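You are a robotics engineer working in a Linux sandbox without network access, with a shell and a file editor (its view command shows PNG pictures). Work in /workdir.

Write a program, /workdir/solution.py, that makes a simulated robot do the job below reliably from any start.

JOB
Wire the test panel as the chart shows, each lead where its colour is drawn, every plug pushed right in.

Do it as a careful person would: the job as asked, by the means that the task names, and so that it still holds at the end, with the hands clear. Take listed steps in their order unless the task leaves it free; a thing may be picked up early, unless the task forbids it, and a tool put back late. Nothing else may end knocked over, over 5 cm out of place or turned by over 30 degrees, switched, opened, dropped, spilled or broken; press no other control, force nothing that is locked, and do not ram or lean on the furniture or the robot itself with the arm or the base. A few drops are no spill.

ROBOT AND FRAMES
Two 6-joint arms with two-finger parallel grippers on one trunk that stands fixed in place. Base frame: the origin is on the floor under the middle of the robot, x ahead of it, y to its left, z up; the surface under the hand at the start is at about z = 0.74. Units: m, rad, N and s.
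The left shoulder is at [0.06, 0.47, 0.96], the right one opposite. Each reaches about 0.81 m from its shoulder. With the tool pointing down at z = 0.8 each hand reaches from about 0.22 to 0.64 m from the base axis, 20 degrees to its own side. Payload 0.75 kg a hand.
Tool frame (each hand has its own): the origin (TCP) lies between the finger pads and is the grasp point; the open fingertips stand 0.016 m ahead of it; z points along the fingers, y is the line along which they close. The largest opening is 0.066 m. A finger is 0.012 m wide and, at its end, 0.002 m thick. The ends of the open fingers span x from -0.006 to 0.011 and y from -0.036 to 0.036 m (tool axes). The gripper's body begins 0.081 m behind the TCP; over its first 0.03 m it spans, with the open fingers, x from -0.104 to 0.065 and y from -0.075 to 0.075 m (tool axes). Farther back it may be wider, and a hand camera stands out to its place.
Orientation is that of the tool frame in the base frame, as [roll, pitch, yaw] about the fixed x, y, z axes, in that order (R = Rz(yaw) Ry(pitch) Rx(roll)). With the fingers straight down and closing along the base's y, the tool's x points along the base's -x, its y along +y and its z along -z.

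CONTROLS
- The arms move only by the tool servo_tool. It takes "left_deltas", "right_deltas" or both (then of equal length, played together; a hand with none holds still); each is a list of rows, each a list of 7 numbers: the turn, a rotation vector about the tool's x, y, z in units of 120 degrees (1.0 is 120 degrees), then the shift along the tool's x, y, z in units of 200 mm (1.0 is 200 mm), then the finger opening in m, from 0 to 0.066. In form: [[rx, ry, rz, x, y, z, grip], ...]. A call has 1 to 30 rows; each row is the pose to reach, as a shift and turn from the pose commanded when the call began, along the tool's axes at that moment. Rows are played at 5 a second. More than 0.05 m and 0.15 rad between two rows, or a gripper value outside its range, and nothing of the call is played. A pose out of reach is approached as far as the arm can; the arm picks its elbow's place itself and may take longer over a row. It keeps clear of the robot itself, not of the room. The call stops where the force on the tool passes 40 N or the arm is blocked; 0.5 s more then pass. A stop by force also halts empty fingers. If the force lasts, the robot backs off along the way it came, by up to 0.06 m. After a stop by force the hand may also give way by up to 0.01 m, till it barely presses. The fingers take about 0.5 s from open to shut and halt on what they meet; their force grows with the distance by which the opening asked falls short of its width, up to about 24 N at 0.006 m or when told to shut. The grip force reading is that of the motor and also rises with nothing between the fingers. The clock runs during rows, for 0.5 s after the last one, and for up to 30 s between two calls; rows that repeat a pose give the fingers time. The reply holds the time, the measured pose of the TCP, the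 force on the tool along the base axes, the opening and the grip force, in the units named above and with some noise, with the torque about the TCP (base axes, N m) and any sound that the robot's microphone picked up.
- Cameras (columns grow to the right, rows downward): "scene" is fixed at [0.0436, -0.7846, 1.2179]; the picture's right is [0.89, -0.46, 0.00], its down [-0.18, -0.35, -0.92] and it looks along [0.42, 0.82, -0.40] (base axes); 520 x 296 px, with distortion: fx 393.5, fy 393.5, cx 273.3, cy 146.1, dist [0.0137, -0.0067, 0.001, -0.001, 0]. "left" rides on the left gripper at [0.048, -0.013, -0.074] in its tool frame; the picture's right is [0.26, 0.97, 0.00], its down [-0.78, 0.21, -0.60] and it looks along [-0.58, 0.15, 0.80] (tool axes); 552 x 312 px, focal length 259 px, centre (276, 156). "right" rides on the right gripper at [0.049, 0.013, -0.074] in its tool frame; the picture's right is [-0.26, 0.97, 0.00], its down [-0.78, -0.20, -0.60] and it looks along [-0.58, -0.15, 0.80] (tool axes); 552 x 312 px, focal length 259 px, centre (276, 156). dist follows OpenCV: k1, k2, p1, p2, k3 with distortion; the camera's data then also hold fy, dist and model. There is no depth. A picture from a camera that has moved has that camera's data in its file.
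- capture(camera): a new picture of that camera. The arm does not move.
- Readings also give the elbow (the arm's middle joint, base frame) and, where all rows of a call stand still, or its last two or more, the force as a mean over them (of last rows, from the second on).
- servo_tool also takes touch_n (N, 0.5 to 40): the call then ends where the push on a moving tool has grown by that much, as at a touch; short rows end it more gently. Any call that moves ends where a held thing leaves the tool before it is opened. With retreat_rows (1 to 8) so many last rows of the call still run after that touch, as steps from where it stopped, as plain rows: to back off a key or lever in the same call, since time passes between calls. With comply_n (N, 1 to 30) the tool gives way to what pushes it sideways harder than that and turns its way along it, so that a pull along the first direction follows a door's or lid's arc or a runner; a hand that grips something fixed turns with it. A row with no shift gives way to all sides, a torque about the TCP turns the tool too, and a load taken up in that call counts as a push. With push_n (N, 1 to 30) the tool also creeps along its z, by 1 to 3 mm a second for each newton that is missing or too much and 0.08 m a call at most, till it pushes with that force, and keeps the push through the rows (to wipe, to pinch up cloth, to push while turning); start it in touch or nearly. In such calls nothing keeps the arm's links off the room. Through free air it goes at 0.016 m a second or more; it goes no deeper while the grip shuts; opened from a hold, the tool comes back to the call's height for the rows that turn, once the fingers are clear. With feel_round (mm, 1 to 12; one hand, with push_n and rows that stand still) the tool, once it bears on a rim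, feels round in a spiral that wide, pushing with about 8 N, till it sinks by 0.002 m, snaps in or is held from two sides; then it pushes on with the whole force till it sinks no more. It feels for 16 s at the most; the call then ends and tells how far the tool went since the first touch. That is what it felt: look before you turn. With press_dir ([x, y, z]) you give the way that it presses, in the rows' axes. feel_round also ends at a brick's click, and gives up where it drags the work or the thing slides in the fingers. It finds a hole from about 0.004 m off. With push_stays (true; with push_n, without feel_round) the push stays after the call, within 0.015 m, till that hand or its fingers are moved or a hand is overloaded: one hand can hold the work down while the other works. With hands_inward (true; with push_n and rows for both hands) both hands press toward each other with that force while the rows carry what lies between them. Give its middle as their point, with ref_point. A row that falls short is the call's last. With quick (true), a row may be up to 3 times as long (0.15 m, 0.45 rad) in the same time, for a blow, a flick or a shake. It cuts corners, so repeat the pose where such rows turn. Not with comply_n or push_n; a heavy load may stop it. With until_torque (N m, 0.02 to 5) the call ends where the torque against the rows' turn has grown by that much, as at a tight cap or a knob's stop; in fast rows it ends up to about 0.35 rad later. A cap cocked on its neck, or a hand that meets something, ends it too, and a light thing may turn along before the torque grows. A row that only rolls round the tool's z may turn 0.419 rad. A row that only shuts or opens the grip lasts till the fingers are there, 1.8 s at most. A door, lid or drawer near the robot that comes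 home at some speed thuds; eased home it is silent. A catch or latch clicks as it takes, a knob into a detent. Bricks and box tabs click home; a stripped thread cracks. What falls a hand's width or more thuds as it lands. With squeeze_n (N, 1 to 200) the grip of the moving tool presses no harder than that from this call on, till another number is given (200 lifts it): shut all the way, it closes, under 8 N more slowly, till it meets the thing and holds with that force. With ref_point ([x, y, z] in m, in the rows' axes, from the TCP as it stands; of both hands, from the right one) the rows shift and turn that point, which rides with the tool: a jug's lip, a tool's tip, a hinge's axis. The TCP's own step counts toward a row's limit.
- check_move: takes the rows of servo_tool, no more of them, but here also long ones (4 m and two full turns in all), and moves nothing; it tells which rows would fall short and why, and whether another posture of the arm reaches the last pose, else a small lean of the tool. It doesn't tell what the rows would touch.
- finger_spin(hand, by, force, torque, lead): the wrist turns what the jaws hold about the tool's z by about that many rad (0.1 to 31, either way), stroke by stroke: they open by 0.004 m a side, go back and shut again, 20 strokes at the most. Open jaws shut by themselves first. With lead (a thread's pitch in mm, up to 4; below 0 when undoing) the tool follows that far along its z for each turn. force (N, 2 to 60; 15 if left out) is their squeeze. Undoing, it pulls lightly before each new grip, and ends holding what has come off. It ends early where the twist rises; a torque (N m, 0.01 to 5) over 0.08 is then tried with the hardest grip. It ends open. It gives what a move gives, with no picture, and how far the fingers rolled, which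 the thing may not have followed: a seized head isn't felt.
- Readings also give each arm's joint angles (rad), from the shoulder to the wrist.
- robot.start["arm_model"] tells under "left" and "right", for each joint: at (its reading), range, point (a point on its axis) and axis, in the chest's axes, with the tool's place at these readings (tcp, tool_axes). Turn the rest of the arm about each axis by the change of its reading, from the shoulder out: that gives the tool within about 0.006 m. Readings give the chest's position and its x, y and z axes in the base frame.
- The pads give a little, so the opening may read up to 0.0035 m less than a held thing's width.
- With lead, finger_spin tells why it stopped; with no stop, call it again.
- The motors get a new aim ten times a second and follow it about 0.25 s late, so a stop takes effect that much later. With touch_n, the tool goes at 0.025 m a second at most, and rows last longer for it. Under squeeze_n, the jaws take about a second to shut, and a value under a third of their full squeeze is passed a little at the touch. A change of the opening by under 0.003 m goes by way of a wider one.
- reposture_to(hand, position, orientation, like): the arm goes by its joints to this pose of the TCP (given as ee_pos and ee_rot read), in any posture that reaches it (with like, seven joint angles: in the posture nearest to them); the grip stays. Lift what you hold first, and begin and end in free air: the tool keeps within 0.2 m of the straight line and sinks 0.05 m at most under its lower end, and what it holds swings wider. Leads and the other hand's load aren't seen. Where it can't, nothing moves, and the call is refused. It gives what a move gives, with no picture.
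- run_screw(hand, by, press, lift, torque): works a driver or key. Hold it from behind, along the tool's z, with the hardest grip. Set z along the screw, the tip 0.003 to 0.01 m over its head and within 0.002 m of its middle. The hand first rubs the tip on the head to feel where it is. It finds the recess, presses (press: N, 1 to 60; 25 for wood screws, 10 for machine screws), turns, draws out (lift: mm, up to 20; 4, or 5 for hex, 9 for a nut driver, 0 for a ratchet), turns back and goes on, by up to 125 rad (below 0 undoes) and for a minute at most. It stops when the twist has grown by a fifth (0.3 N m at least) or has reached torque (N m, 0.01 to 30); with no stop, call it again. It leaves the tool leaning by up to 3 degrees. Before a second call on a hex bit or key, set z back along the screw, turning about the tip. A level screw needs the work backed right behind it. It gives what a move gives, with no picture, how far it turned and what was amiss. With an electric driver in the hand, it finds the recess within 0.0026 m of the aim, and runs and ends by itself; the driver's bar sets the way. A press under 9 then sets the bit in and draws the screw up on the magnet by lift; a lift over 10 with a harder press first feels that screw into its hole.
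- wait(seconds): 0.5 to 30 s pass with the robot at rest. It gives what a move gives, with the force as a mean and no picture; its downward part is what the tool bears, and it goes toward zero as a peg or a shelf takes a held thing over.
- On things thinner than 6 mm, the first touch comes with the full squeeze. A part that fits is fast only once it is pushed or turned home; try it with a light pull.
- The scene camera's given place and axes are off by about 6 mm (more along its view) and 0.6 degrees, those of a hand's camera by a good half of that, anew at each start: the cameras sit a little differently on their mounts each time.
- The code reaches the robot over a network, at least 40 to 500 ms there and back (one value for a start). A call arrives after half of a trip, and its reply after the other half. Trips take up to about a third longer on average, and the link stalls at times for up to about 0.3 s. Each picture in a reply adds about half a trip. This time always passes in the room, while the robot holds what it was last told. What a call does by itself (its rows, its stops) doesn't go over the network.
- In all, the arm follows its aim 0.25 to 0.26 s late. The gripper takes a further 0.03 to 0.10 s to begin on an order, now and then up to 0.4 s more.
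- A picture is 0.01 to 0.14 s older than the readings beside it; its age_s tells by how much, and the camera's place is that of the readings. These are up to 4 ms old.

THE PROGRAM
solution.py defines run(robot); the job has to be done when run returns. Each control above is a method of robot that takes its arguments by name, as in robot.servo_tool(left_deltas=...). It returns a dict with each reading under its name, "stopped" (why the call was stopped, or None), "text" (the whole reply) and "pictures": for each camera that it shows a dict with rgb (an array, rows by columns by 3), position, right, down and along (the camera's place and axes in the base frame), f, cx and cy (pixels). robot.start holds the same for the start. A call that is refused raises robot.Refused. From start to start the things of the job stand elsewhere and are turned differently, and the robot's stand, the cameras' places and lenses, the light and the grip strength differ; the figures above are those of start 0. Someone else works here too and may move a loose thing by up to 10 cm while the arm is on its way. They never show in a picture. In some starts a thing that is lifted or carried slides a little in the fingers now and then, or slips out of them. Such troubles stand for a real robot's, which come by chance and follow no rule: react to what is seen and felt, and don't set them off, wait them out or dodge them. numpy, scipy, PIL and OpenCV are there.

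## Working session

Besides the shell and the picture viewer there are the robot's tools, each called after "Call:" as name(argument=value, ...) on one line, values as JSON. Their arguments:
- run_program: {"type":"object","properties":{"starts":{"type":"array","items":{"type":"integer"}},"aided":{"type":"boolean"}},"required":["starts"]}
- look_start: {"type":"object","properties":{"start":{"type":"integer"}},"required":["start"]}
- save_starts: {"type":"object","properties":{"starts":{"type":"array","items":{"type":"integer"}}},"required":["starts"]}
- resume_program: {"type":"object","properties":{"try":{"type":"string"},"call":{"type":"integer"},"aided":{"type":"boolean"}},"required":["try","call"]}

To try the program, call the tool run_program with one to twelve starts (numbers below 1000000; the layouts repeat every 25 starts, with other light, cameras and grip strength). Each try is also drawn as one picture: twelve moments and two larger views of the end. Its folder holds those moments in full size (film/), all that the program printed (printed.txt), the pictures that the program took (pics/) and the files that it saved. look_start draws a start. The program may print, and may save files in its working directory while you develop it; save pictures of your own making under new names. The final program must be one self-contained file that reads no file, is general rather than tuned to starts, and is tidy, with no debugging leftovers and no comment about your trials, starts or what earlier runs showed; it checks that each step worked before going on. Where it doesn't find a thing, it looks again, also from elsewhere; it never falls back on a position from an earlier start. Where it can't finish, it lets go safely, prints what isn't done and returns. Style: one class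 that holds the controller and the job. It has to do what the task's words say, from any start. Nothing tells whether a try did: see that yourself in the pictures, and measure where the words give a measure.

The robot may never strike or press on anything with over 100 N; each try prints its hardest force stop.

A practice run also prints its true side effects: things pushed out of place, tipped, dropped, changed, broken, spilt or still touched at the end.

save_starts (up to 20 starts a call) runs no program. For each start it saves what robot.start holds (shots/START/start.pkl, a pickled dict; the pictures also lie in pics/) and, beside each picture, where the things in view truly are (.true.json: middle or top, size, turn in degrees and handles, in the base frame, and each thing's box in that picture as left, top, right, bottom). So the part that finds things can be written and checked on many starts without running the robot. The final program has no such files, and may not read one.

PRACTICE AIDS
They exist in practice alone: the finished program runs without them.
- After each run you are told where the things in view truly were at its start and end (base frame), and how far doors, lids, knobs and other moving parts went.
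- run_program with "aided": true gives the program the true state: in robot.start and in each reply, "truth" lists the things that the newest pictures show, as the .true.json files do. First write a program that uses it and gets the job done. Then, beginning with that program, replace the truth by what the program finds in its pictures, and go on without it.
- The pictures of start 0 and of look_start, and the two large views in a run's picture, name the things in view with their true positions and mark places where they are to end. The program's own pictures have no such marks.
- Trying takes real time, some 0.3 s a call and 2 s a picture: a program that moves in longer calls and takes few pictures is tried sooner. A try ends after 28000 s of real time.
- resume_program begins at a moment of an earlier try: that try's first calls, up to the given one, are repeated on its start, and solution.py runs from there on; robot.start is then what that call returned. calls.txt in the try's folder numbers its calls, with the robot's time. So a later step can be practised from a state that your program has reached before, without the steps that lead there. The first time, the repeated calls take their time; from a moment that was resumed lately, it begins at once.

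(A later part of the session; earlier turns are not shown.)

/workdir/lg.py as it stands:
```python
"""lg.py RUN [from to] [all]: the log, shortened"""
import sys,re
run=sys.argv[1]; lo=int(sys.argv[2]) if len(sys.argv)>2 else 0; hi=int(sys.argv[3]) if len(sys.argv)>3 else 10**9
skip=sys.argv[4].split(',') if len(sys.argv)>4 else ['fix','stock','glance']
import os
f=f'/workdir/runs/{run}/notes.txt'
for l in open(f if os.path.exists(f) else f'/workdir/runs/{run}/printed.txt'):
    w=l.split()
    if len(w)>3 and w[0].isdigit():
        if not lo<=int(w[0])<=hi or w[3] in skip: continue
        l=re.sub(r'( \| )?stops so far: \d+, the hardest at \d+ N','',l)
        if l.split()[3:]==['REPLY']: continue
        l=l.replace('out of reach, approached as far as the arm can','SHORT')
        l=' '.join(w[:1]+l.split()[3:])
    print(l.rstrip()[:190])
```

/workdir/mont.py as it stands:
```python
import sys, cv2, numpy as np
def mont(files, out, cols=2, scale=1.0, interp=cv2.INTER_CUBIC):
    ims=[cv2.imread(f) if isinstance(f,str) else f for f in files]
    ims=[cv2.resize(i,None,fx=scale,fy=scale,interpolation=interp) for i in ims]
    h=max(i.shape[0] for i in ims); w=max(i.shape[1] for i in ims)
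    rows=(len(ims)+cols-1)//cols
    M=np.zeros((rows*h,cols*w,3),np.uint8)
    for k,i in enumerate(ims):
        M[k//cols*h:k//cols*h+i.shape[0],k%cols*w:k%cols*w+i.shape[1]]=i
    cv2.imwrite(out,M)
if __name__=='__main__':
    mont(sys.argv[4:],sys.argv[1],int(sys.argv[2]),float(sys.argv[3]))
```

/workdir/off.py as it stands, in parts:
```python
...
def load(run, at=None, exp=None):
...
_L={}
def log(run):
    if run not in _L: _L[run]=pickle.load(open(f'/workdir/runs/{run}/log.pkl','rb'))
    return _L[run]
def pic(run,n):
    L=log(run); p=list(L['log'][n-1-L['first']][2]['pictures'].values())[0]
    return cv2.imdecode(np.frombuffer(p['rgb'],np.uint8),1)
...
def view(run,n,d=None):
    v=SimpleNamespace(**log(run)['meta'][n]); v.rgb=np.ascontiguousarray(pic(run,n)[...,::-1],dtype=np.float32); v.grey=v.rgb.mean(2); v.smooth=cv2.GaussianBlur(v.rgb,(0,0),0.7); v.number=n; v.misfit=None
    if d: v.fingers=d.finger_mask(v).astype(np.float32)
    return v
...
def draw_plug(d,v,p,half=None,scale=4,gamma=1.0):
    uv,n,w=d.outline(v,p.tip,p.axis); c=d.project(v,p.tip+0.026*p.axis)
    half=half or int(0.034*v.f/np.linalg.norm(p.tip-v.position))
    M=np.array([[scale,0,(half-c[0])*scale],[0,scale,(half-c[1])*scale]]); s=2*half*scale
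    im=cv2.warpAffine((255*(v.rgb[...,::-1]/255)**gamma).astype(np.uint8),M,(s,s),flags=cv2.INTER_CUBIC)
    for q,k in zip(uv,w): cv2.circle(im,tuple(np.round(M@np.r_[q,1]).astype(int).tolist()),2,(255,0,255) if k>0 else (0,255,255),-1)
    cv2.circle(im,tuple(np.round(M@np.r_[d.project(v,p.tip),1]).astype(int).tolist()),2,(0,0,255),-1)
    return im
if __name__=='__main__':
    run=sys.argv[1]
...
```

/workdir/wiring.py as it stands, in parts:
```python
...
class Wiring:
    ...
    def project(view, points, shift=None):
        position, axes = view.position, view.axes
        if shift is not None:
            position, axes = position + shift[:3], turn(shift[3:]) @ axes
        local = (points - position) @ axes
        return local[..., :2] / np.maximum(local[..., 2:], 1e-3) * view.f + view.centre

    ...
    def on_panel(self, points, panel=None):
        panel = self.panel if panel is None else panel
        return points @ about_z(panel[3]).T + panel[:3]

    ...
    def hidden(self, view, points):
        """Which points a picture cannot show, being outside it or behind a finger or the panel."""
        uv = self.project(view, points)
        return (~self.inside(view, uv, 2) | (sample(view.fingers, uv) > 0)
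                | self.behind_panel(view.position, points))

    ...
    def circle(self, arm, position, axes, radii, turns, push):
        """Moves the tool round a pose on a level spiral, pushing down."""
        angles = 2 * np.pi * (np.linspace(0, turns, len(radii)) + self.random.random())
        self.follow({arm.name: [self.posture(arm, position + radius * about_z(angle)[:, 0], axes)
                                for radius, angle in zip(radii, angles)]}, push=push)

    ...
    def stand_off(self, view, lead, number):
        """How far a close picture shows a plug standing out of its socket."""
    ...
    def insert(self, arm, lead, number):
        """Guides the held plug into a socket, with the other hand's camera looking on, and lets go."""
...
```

```bash
cd /workdir; grep -H SEAT runs/*/notes.txt | awk '{ if ($(NF-2)>0.9 || $(NF-2)<-0.9) print }' | grep -v "\[" | cut -c1-100; cat > /tmp/so.py <<'EOF'
import sys; sys.path.insert(0,'/workdir')
from off import *
import off, zlib
out=[]
for s in (27,28,31,33,37,39,41,43,46,47,48):
    run=f'042_start{s}'; L=log(run); marks=sorted(L['states'])
    d,G=load(run,marks[1]); d.quiet=True
    for a,b in zip(marks[1:],marks[2:]):
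        d.load(base64.b64encode(L['states'][a]))
        for n in L['meta']:
            if not a<n<=b or not L['meta'][n]['fixed']: continue
            v=None
            for k,lead in d.seated.items():
                m=SimpleNamespace(**L['meta'][n]); c=d.on_panel(G['SOCKETS'][k])+[0,0,0.02]; w=m.position-c; dist=np.linalg.norm(w)
                if dist>0.27: continue
                v=v or view(run,n,d)
                if d.hidden(v,c+np.array([[0,0,-0.019],[0,0,0],[0,0,0.012]])).any(): continue
                got=[]; d.note=lambda *w: got.append(w)
                d.stand_off(v,lead,k); g=got[0]
                out.append((s,n,k,dist,w[2]/dist,g[3],g[4],g[5]))
    off._L.clear(); pickle.dump(out,open('/tmp/so.pkl','wb'))
EOF
nohup python /tmp/so.py > /tmp/so.log 2>&1 &
```

```text
runs/039_start0/notes.txt: 216   467   543 SEAT 6 True -1.5 21.49 21.46
runs/039_start6/notes.txt: 313   595   770 SEAT 0 True 1 22.8 21.59
runs/040_start0/notes.txt: 249   525   566 SEAT 6 True -1.5 21.37 19.84
runs/040_start0/notes.txt: 612  1196  1494 SEAT 11 True 1.25 12.48 10.5
runs/040_start2/notes.txt: 356   626   778 SEAT 6 True -1 22.07 20.66
runs/040_start21/notes.txt: 130   279   318 SEAT 12 True 1 17.75 16.22
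runs/040_start21/notes.txt: 409   816  1043 SEAT 0 True -1.25 19.47 17.7
runs/040_start21/notes.txt: 611  1210  1636 SEAT 14 True 1 17.14 15.22
runs/040_start21/notes.txt: 886  1755  2562 SEAT 16 True 2 17.56 12.27
runs/040_start21/notes.txt: 887  1755  2564 SEAT 16 True 1.75 17.59 12.41
runs/040_start8/notes.txt: 918  1622  2246 SEAT 14 True -1.75 15.57 14.49
runs/040_start8/notes.txt: 973  1725  2400 SEAT 10 True 2.75 19.49 15.07
runs/040_start8/notes.txt: 974  1725  2402 SEAT 10 True 2.75 19.21 14.89
```

Call:
resume_program(try="runs/042_start34", call=721)

```text
start 34: the program ran to its end; ended at 1713 s after 47 calls; force stops 0; side effects: none; picture: runs/043_start34/film.png
truly, at the start (base frame, m): red test lead middle [0.37, -0.236, 0.754]; red test plug middle [0.35, -0.14, 0.757], turned -97.0 degrees; red test plug middle [0.39, -0.14, 0.757], turned -86.0 degrees; orange test lead middle [0.45, 0.376, 0.754]; orange test plug middle [0.43, 0.28, 0.757], turned -96.0 degrees; orange test plug middle [0.47, 0.28, 0.757], turned -84.0 degrees; yellow test lead middle [0.292, 0.034, 0.754]; yellow test plug middle [0.272, 0.13, 0.757], turned -72.0 degrees; yellow test plug middle [0.312, 0.13, 0.757], turned -106.0 degrees; black test lead middle [0.53, -0.236, 0.754]; black test plug middle [0.51, -0.14, 0.757], turned -106.0 degrees; black test plug middle [0.55, -0.14, 0.757], turned -57.0 degrees; pink test lead middle [0.29, 0.376, 0.754]; pink test plug middle [0.27, 0.28, 0.757], turned -116.0 degrees; pink test plug middle [0.31, 0.28, 0.757], turned -57.0 degrees; blue test lead middle [0.53, 0.376, 0.754]
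truly, at the end (base frame, m): red test lead middle [0.548, 0.128, 0.857]; red test plug middle [0.496, 0.089, 0.803], turned -154.0 degrees; red test plug middle [0.496, 0.147, 0.803], turned 153.0 degrees; orange test lead middle [0.55, 0.022, 0.836]; orange test plug middle [0.496, 0.051, 0.803], turned -10.0 degrees; orange test plug middle [0.496, -0.006, 0.803], turned 52.0 degrees; yellow test lead middle [0.464, -0.089, 0.829]; yellow test plug middle [0.44, -0.044, 0.803], turned 146.0 degrees; yellow test plug middle [0.496, -0.044, 0.803], turned -107.0 degrees; black test lead middle [0.465, 0.145, 0.815]; black test plug middle [0.44, 0.184, 0.803], turned -141.0 degrees; black test plug middle [0.496, 0.184, 0.803], turned 90.0 degrees; pink test lead middle [0.441, 0.051, 0.837]; pink test plug middle [0.44, 0.146, 0.803], turned 159.0 degrees; pink test plug middle [0.384, -0.005, 0.803], turned -30.0 degrees; blue test lead middle [0.452, 0.017, 0.856]
```

```bash
cd /workdir; ls runs | tail -3; cat runs/043_start34/notes.txt | grep -v " fix " | cut -c1-150; python off.py 043_start34; cat /tmp/so.log; ls -la /tmp/so.pkl
```

```text
042_start47
042_start48
043_start34
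 734  1637    43 REPLY heard: snap
 741  1647    74 sight [-0.5489 -0.8311 -0.0891]
 743  1652    89 few left 1 3 [-0.1273 -0.0044 -0.2684]
 743  1652    89 sight [0.2838 -0.9547 -0.0891]
 746  1665   119 sight [0.9138 -0.3963 -0.0891]
 749  1675   142 sight [-0.1109 -0.6372 -0.7627]
 761  1690   166 sight [-0.5418 -0.8232 0.1699]
 763  1695   169 sight [0.2823 -0.9442 0.1699]
 766  1708   176 sight [0.9047 -0.3906 0.1699]
 768  1713   179 sight [0.8808 0.442 0.1699]
[(725, 'scene'), (726, 'right'), (728, 'scene'), (729, 'right'), (737, 'scene'), (738, 'right'), (741, 'left'), (743, 'left'), (746, 'left'), (749, 'left'), (753, 'scene'), (754, 'right'), (755, 'left'), (757, 'scene'), (758, 'right'), (759, 'left'), (761, 'left'), (763, 'left'), (766, 'left'), (768, 'left')]
-rw-r--r-- 1 agent agent 258513 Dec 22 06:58 /tmp/so.pkl
```

```bash
cd /workdir; python off.py 043_start34 3 1.1 741 743 746 749 755 759 761 763 766 768 758 757
```

```text
(no output)
```

View /workdir/v/a.png

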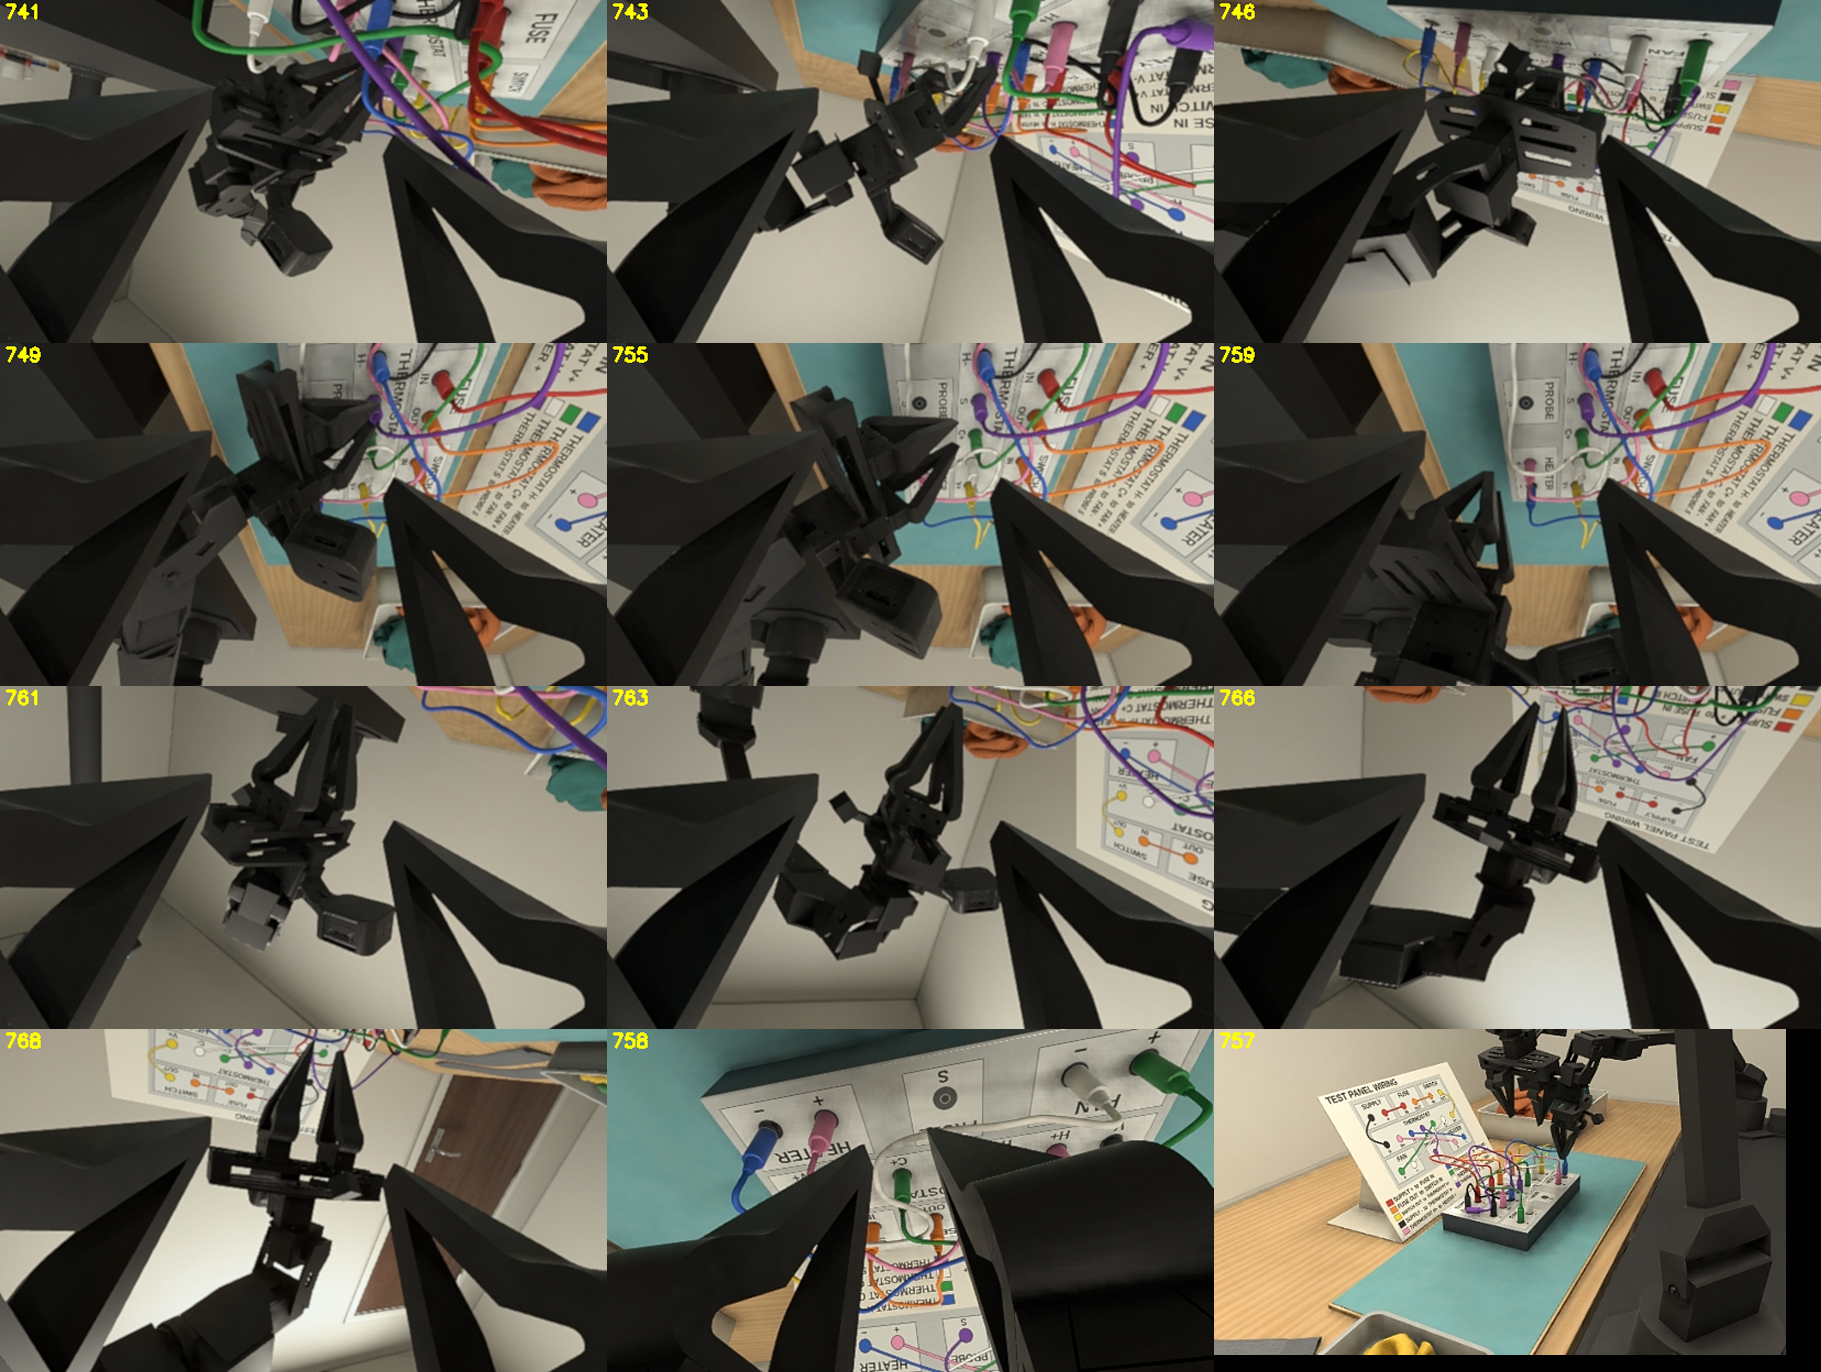

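```bash
cd /workdir; python - <<'EOF'
from off import *
ims=[]
for r,n in [('043_start34',726),('043_start34',729),('043_start34',738),('043_start34',754)]:
    im=pic(r,n).copy(); cv2.putText(im,str(n),(4,16),0,0.55,(0,255,255),2); ims.append(im)
for r,n,b in [('043_start34',743,(150,0,426,156)),('043_start34',746,(130,0,406,156)),('043_start34',741,(130,0,406,156)),('043_start34',763,(130,30,406,186))]:
    im=pic(r,n)[b[1]:b[3],b[0]:b[2]]; im=(255*(im/255)**0.55).astype(np.uint8); ims.append(cv2.resize(im,None,fx=2,fy=2,interpolation=cv2.INTER_CUBIC))
for r,n,b in [('042_start34',742,(130,20,406,176))]:
    im=pic(r,n)[b[1]:b[3],b[0]:b[2]]; im=(255*(im/255)**0.7).astype(np.uint8); ims.append(cv2.resize(im,None,fx=2,fy=2,interpolation=cv2.INTER_CUBIC))
mont(ims,'/workdir/v/a.png',3,1.1)
EOF
python - <<'EOF'
import pickle, numpy as np
o=np.array(pickle.load(open('/tmp/so.pkl','rb')),float)
ok=~((o[:,0]==27)&(o[:,2]==2))
print(len(o))
for dl,dh in ((0,0.12),(0.12,0.16),(0.16,0.21),(0.21,0.27)):
    for el,eh in ((0,0.35),(0.35,0.55),(0.55,0.75),(0.75,1)):
        m=ok&(o[:,3]>=dl)&(o[:,3]<dh)&(o[:,4]>=el)&(o[:,4]<eh)
        p=~ok&(o[:,3]>=dl)&(o[:,3]<dh)&(o[:,4]>=el)&(o[:,4]<eh)
        if m.sum(): print(dl,dh,el,eh,m.sum(),'med %.2f'%np.median(o[m,5]),'>1.5: %.3f'%(o[m,5]>1.5).mean(),'>2: %.3f'%(o[m,5]>2).mean(), '>2&gain>3: %.3f'%((o[m,5]>2)&(o[m,6]-o[m,7]>3)).mean(),'| proud',o[p,5][:8],(o[p,6]-o[p,7]).round()[:8])
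import collections
c=collections.defaultdict(list)
for r in o:
    if r[4]<0.75 and r[6]>12: c[int(r[0]),int(r[2])].append(r[5])
print([(k,len(v),np.median(v)) for k,v in c.items() if np.median(v)>0.6])
print(sorted(len(v) for v in c.values())[:20],len(c))
EOF
```

```text
2462
0 0.12 0 0.35 131 med -0.25 >1.5: 0.023 >2: 0.023 >2&gain>3: 0.000 | proud [] []
0 0.12 0.35 0.55 98 med 0.00 >1.5: 0.031 >2: 0.031 >2&gain>3: 0.010 | proud [3.5] [8.]
0 0.12 0.55 0.75 2 med 0.00 >1.5: 0.000 >2: 0.000 >2&gain>3: 0.000 | proud [] []
0.12 0.16 0 0.35 265 med -0.25 >1.5: 0.019 >2: 0.015 >2&gain>3: 0.000 | proud [3.5 3.5 3.5] [ 9. 11.  9.]
0.12 0.16 0.35 0.55 142 med -0.25 >1.5: 0.014 >2: 0.007 >2&gain>3: 0.000 | proud [3.25] [8.]
0.12 0.16 0.55 0.75 8 med 0.00 >1.5: 0.000 >2: 0.000 >2&gain>3: 0.000 | proud [] []
0.12 0.16 0.75 1 1 med 0.00 >1.5: 0.000 >2: 0.000 >2&gain>3: 0.000 | proud [] []
0.16 0.21 0 0.35 386 med -0.25 >1.5: 0.039 >2: 0.034 >2&gain>3: 0.000 | proud [3.25 3.5  3.5 ] [6. 7. 8.]
0.16 0.21 0.35 0.55 73 med -0.25 >1.5: 0.014 >2: 0.014 >2&gain>3: 0.000 | proud [4.   3.25 3.5 ] [10.  9.  7.]
0.16 0.21 0.55 0.75 49 med -0.75 >1.5: 0.000 >2: 0.000 >2&gain>3: 0.000 | proud [] []
0.16 0.21 0.75 1 231 med 0.00 >1.5: 0.048 >2: 0.026 >2&gain>3: 0.009 | proud [] []
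0.21 0.27 0 0.35 293 med -0.25 >1.5: 0.027 >2: 0.020 >2&gain>3: 0.000 | proud [4.   3.5  3.25 3.25 3.   3.25 3.25] [ 4.  9. 11.  6.  6.  8.  8.]
0.21 0.27 0.35 0.55 72 med -0.38 >1.5: 0.056 >2: 0.056 >2&gain>3: 0.014 | proud [3.25] [4.]
0.21 0.27 0.55 0.75 452 med -0.50 >1.5: 0.060 >2: 0.049 >2&gain>3: 0.011 | proud [3.25 3.75 3.  ] [6. 7. 5.]
0.21 0.27 0.75 1 229 med -0.50 >1.5: 0.066 >2: 0.044 >2&gain>3: 0.009 | proud [1.75 3.25 1.25 2.75] [1. 5. 1. 1.]
[((27, 2), 22, np.float64(3.375)), ((28, 10), 5, np.float64(2.2500000000000004)), ((39, 10), 5, np.float64(1.5)), ((41, 8), 4, np.float64(3.4999999999999996)), ((47, 12), 5, np.float64(0.7499999999999998)), ((48, 8), 3, np.float64(2.0))]
[1, 1, 1, 1, 1, 1, 1, 1, 1, 1, 1, 1, 1, 1, 1, 1, 1, 1, 1, 1] 193
```

View /workdir/v/a.png

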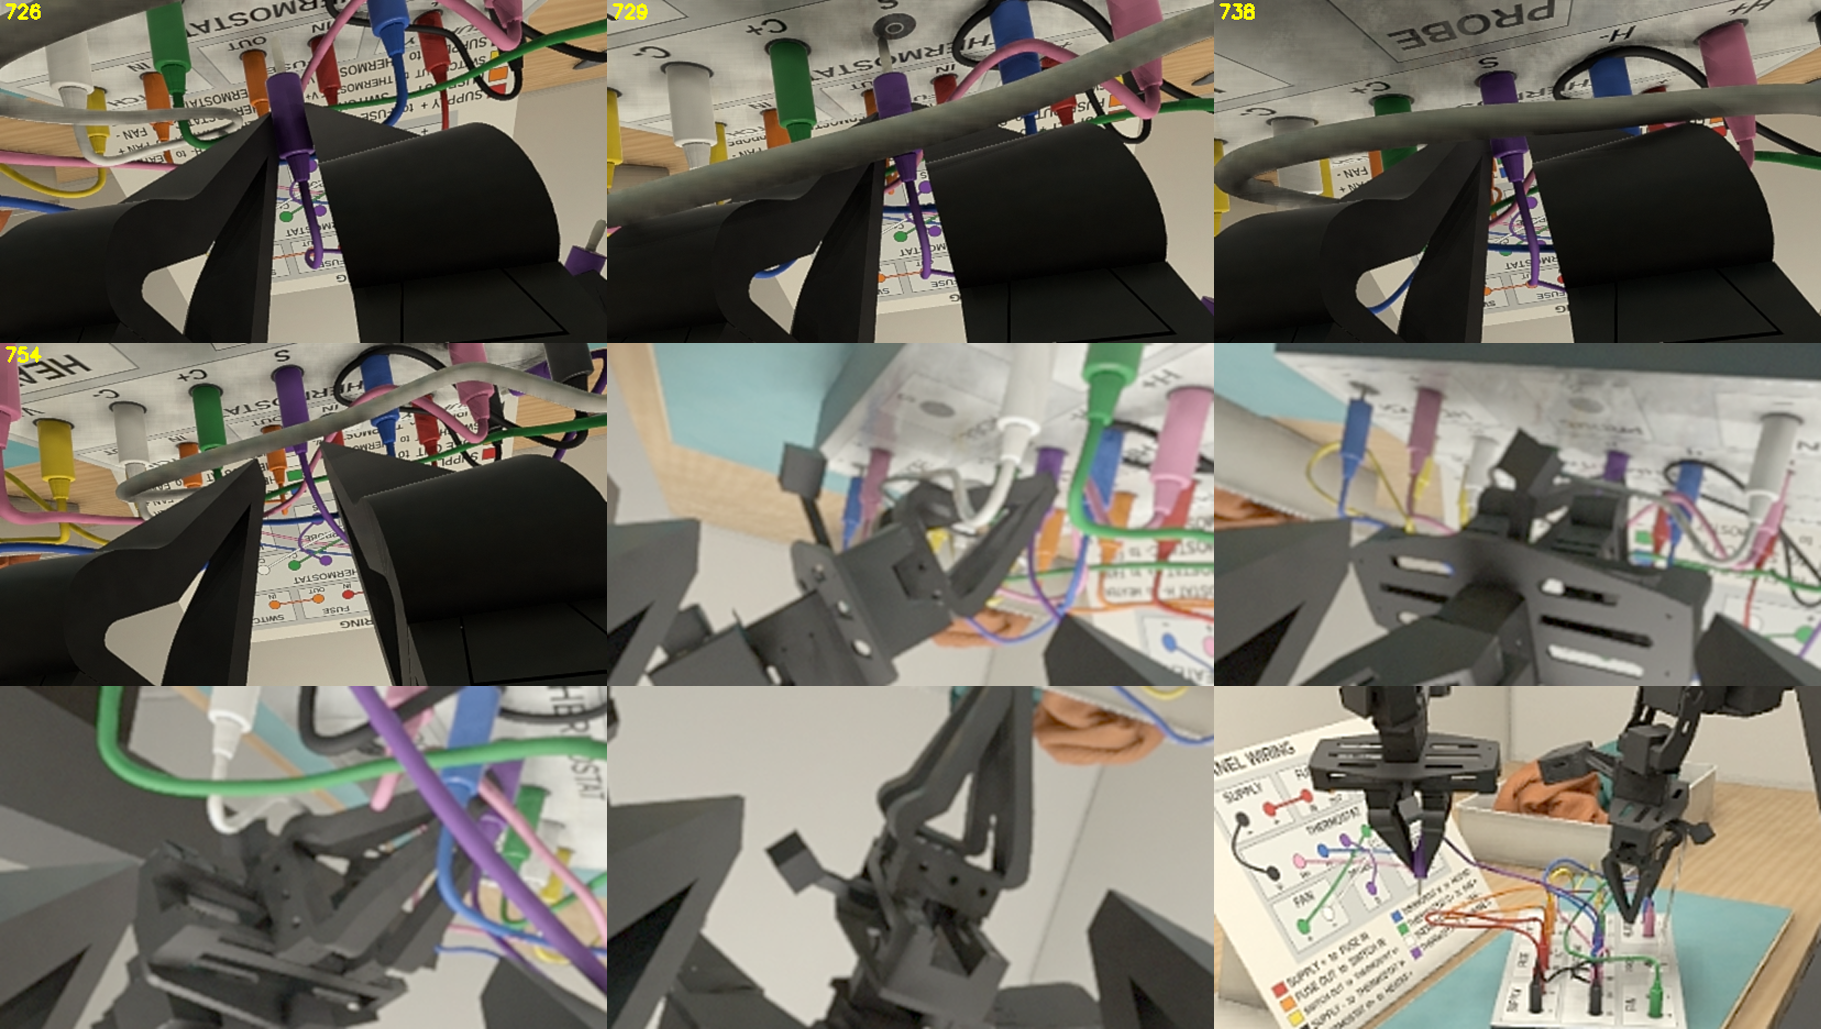

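```bash
cd /workdir; ls runs/042_start28 runs/042_start28/film | head -40; cat runs/042_start28/printed.txt; python - <<'EOF'
import pickle, numpy as np, base64
from off import *
o=np.array(pickle.load(open('/tmp/so.pkl','rb')),float)
ims=[]
for s,k in ((28,10),(41,8),(48,8),(39,10)):
    r=o[(o[:,0]==s)&(o[:,2]==k)]; print(s,k); print(r[:,[1,3,4,5,6,7]].round(2))
    run=f'042_start{s}'; L=log(run); d,G=load(run,sorted(L['states'])[-1])
    r=r[np.argsort(r[:,3]+0.2*r[:,4])][:4]
    for x in r:
        v=view(run,int(x[1]),d); d.load(base64.b64encode(L['states'][max(a for a in L['states'] if a<x[1])]))
        im=draw_plug(d,v,SimpleNamespace(tip=d.on_panel(G['SOCKETS'][k])-[0,0,0.0155],axis=np.array([0,0,1.])),scale=3)
        im=cv2.resize(im,(330,330)); cv2.putText(im,f'{s}/{k} {int(x[1])} {x[5]:.1f}',(4,16),0,0.55,(0,255,255),2); ims.append(im)
    ims+= [np.zeros((330,330,3),np.uint8)]*(4-len(r))
mont(ims,'/workdir/v/a.png',4,1.0)
EOF
```

```text
runs/042_start28:
calls.txt
film
film.png
log.pkl
notes.txt
pics
printed.txt
solution.py

runs/042_start28/film:
00_0s.png
01_37s.png
02_110s.png
03_189s.png
04_272s.png
05_426s.png
06_655s.png
07_902s.png
08_1118s.png
09_1284s.png
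10_1575s.png
11_1818s.png
All leads are plugged in as the chart shows.
SEATED 18 troubles 2 calls 874 cpu 345
28 10
[[ 8.300e+02  1.100e-01  3.500e-01  2.500e+00  1.577e+01  1.127e+01]
 [ 8.310e+02  2.400e-01  7.900e-01  3.000e+00  1.478e+01  1.295e+01]
 [ 8.460e+02  1.600e-01  3.600e-01  2.250e+00  1.639e+01  1.497e+01]
 [ 8.480e+02  1.600e-01  2.700e-01  1.500e+00  1.564e+01  1.538e+01]
 [ 8.650e+02  2.500e-01  7.100e-01  3.500e+00  1.698e+01  1.203e+01]
 [ 8.680e+02  2.300e-01  6.400e-01  1.500e+00  1.445e+01  1.440e+01]
 [ 8.700e+02  2.100e-01  8.500e-01 -1.750e+00  1.328e+01  1.280e+01]]
41 8
[[889.     0.11   0.36   2.75  11.75  10.48]
 [890.     0.25   0.63  -0.5    5.31   5.31]
 [905.     0.17   0.31   3.5   15.93  13.  ]
 [908.     0.26   0.71   3.5   20.25  16.57]
 [923.     0.23   0.63   2.    18.02  15.2 ]
 [925.     0.22   0.83   3.5   19.61  15.98]
 [928.     0.27   0.53   4.    18.44  12.95]]
48 8
[[646.     0.2    0.79   1.75  17.17  14.99]
 [661.     0.16   0.38   2.    16.36  13.34]
 [663.     0.15   0.23   2.    13.45  12.  ]
 [680.     0.22   0.65   2.5   22.31  18.8 ]
 [682.     0.21   0.86   2.    17.02  15.77]]
39 10
[[1105.      0.22    0.13    1.75   20.84   16.68]
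 [1106.      0.22    0.7     1.     19.12   18.51]
 [1112.      0.22    0.05    1.5    21.14   15.91]
 [1124.      0.2     0.89    0.5    12.01   12.01]
 [1126.      0.22    0.66    1.5    19.48   19.08]
 [1128.      0.21    0.7     1.5    23.59   22.11]]
```

View /workdir/v/a.png

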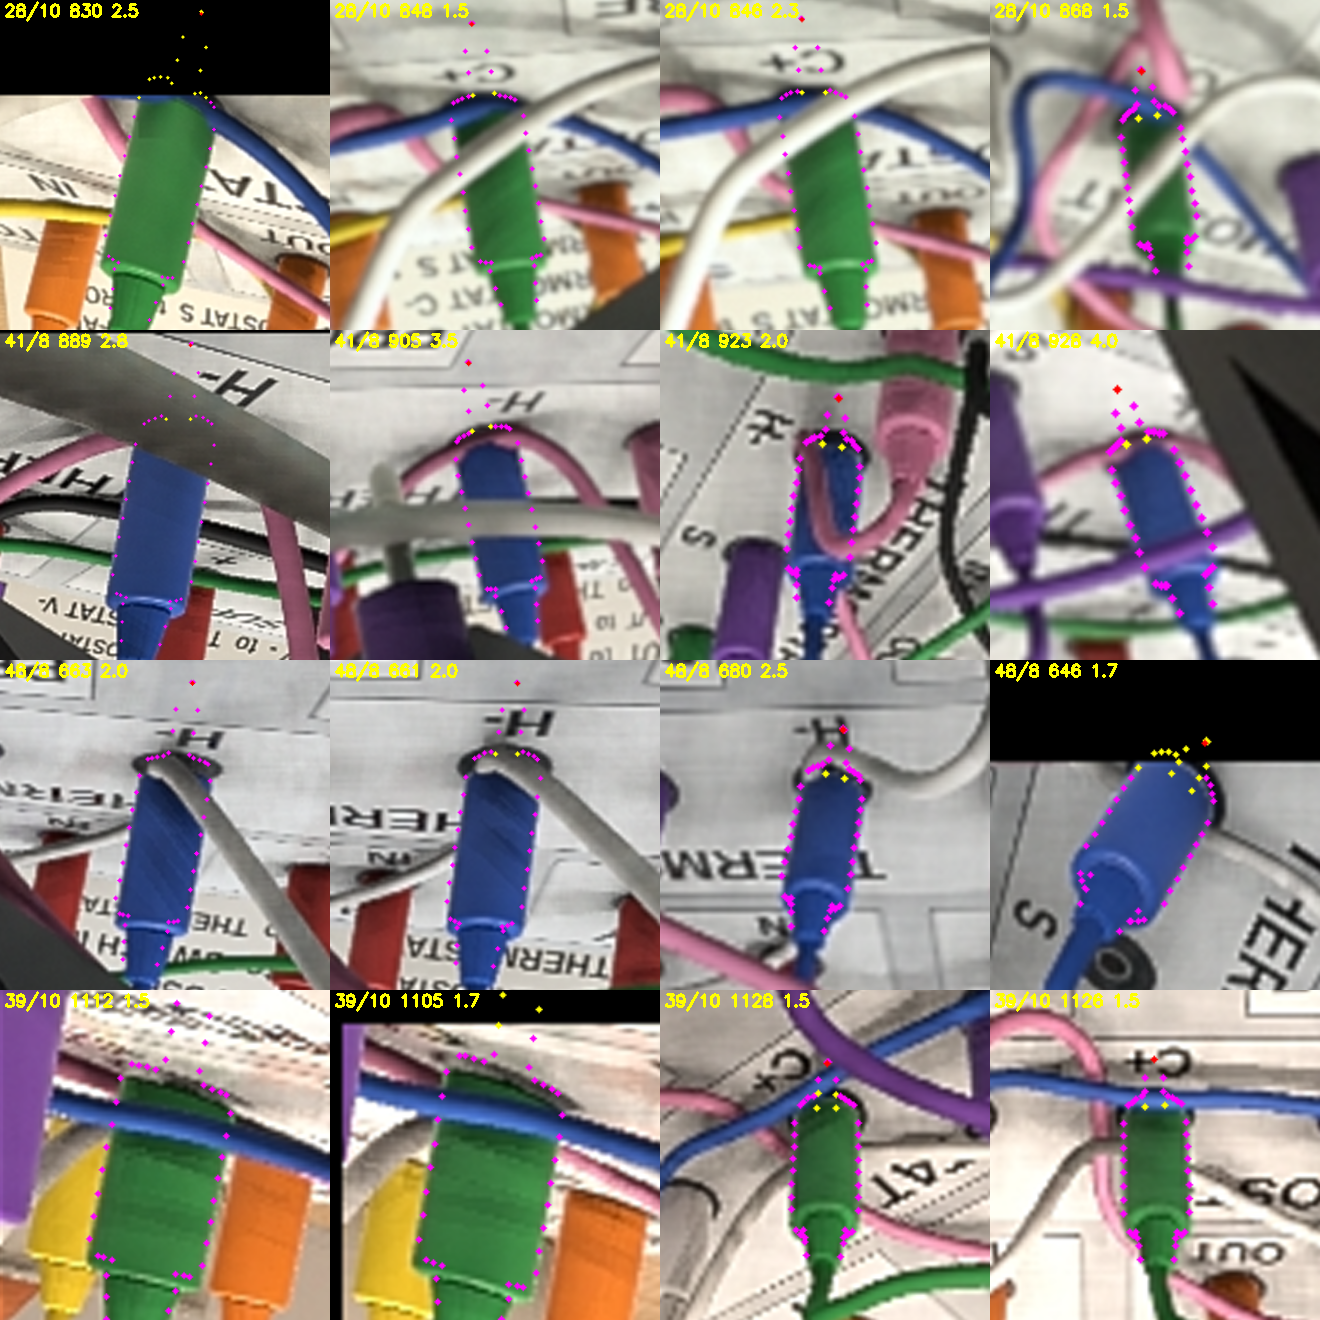

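```bash
cd /workdir; cat > crops.py <<'EOF'
"""crops.py RUN:SOCKET:lo:hi ...: crops round a socket, upright"""
from off import *
def crop(d,G,run,n,k,size=260,half=0.03):
    v=view(run,n,d); c=d.on_panel(G['SOCKETS'][k])+[0,0,0.012]; uv=d.project(v,c); h=half*v.f/max((c-v.position)@v.axes[:,2],0.05); s=size/2/h
    M=np.array([[-s,0,size/2+s*uv[0]],[0,-s,size/2+s*uv[1]]])
    im=cv2.warpAffine((255*(v.rgb[...,::-1]/255)**0.8).astype(np.uint8),M,(size,size),flags=cv2.INTER_CUBIC)
    q=M@np.r_[d.project(v,c-[0,0,0.012]),1]; cv2.circle(im,(int(q[0]),int(q[1])),2,(255,0,255),-1)
    cv2.putText(im,f'{run[9:]}/{k} {n}{v.arm.name[0]}',(4,16),0,0.5,(0,255,255),2); return im
if __name__=='__main__':
    ims=[]; cols=7
    for a in sys.argv[1:]:
        run,k,lo,hi=a.split(':'); k,lo,hi=int(k),int(lo),int(hi); L=log(run)
        d,G=load(run,max([m for m in L['states'] if m<=lo] or [None])); row=[crop(d,G,run,n,k) for n in sorted(L['meta']) if lo<=n<=hi]
        ims+=row+[np.zeros_like(row[0])]*(-len(row)%cols)
    mont(ims,'/workdir/v/a.png',cols,1.0)
EOF
grep -n "insert 8 \|MARK" runs/042_start48/notes.txt | grep -A1 "insert 8"; grep "insert 8 \|MARK" runs/042_start41/notes.txt | grep -A1 "insert 8"; python lg.py 042_start48 555 640 fix,few,hold,plug,flat,found | grep -A14 "insert 8"; python crops.py 042_start27:2:207:222 042_start28:10:723:762 042_start39:10:568:598 042_start41:2:194:220 042_start46:7:409:435
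```

```text
574: 568  1317  2262 insert 8 right 30
596: 590  1367  2398 MARK (8, 17)
 703  1282  2434 insert 8 right 25
 796  1419  2876 MARK (8, 17)
--
 813  1446  2918 insert 8 right 25
 839  1484  3011 MARK (8, 17)
568 insert 8 right 30
575 stereo [27.3 -0.1 28.9] 51.38 [0.4178 0.4219] moved [-0.6625 -0.0729 1.396]
576 hover [0.4 1.6 7.2] 0.4345 0.5
577 dip [-1.9 2.2 -0.4] [-2.7, -4.2, 7.6]
578 rub [-0.5 -0.6 -5.4] [4.1, 9.8, -2.7]
579 dip [-0.6 -0.7 -5.4] [-3.3, -5.7, 5.3]
581 push 0 [0.2 0.3 -9.2] [-3.7, -4.1, 6.0]
582 push 3 [0.4 -0.1 -12.1] [-4.8, -4.7, 13.0]
584 push 7 [1.1 0.9 -13.8] [-5.5, -6.1, 18.8]
585 REPLY heard: snap
586 push 11 [1 0.6 -15.3] [4.8, 9.3, 11.4]
589 withdraw right 1 1 [-0.0396 -0.0228 0.038] [0.1476 0.0811 -0.9857]
590 MARK (8, 17)
590 insert 17 left -20
595 stereo [22.5 -0.1 27.9] 49.43 [0.5864 0.5357] moved [0.9 -0.3 -1.8]
```

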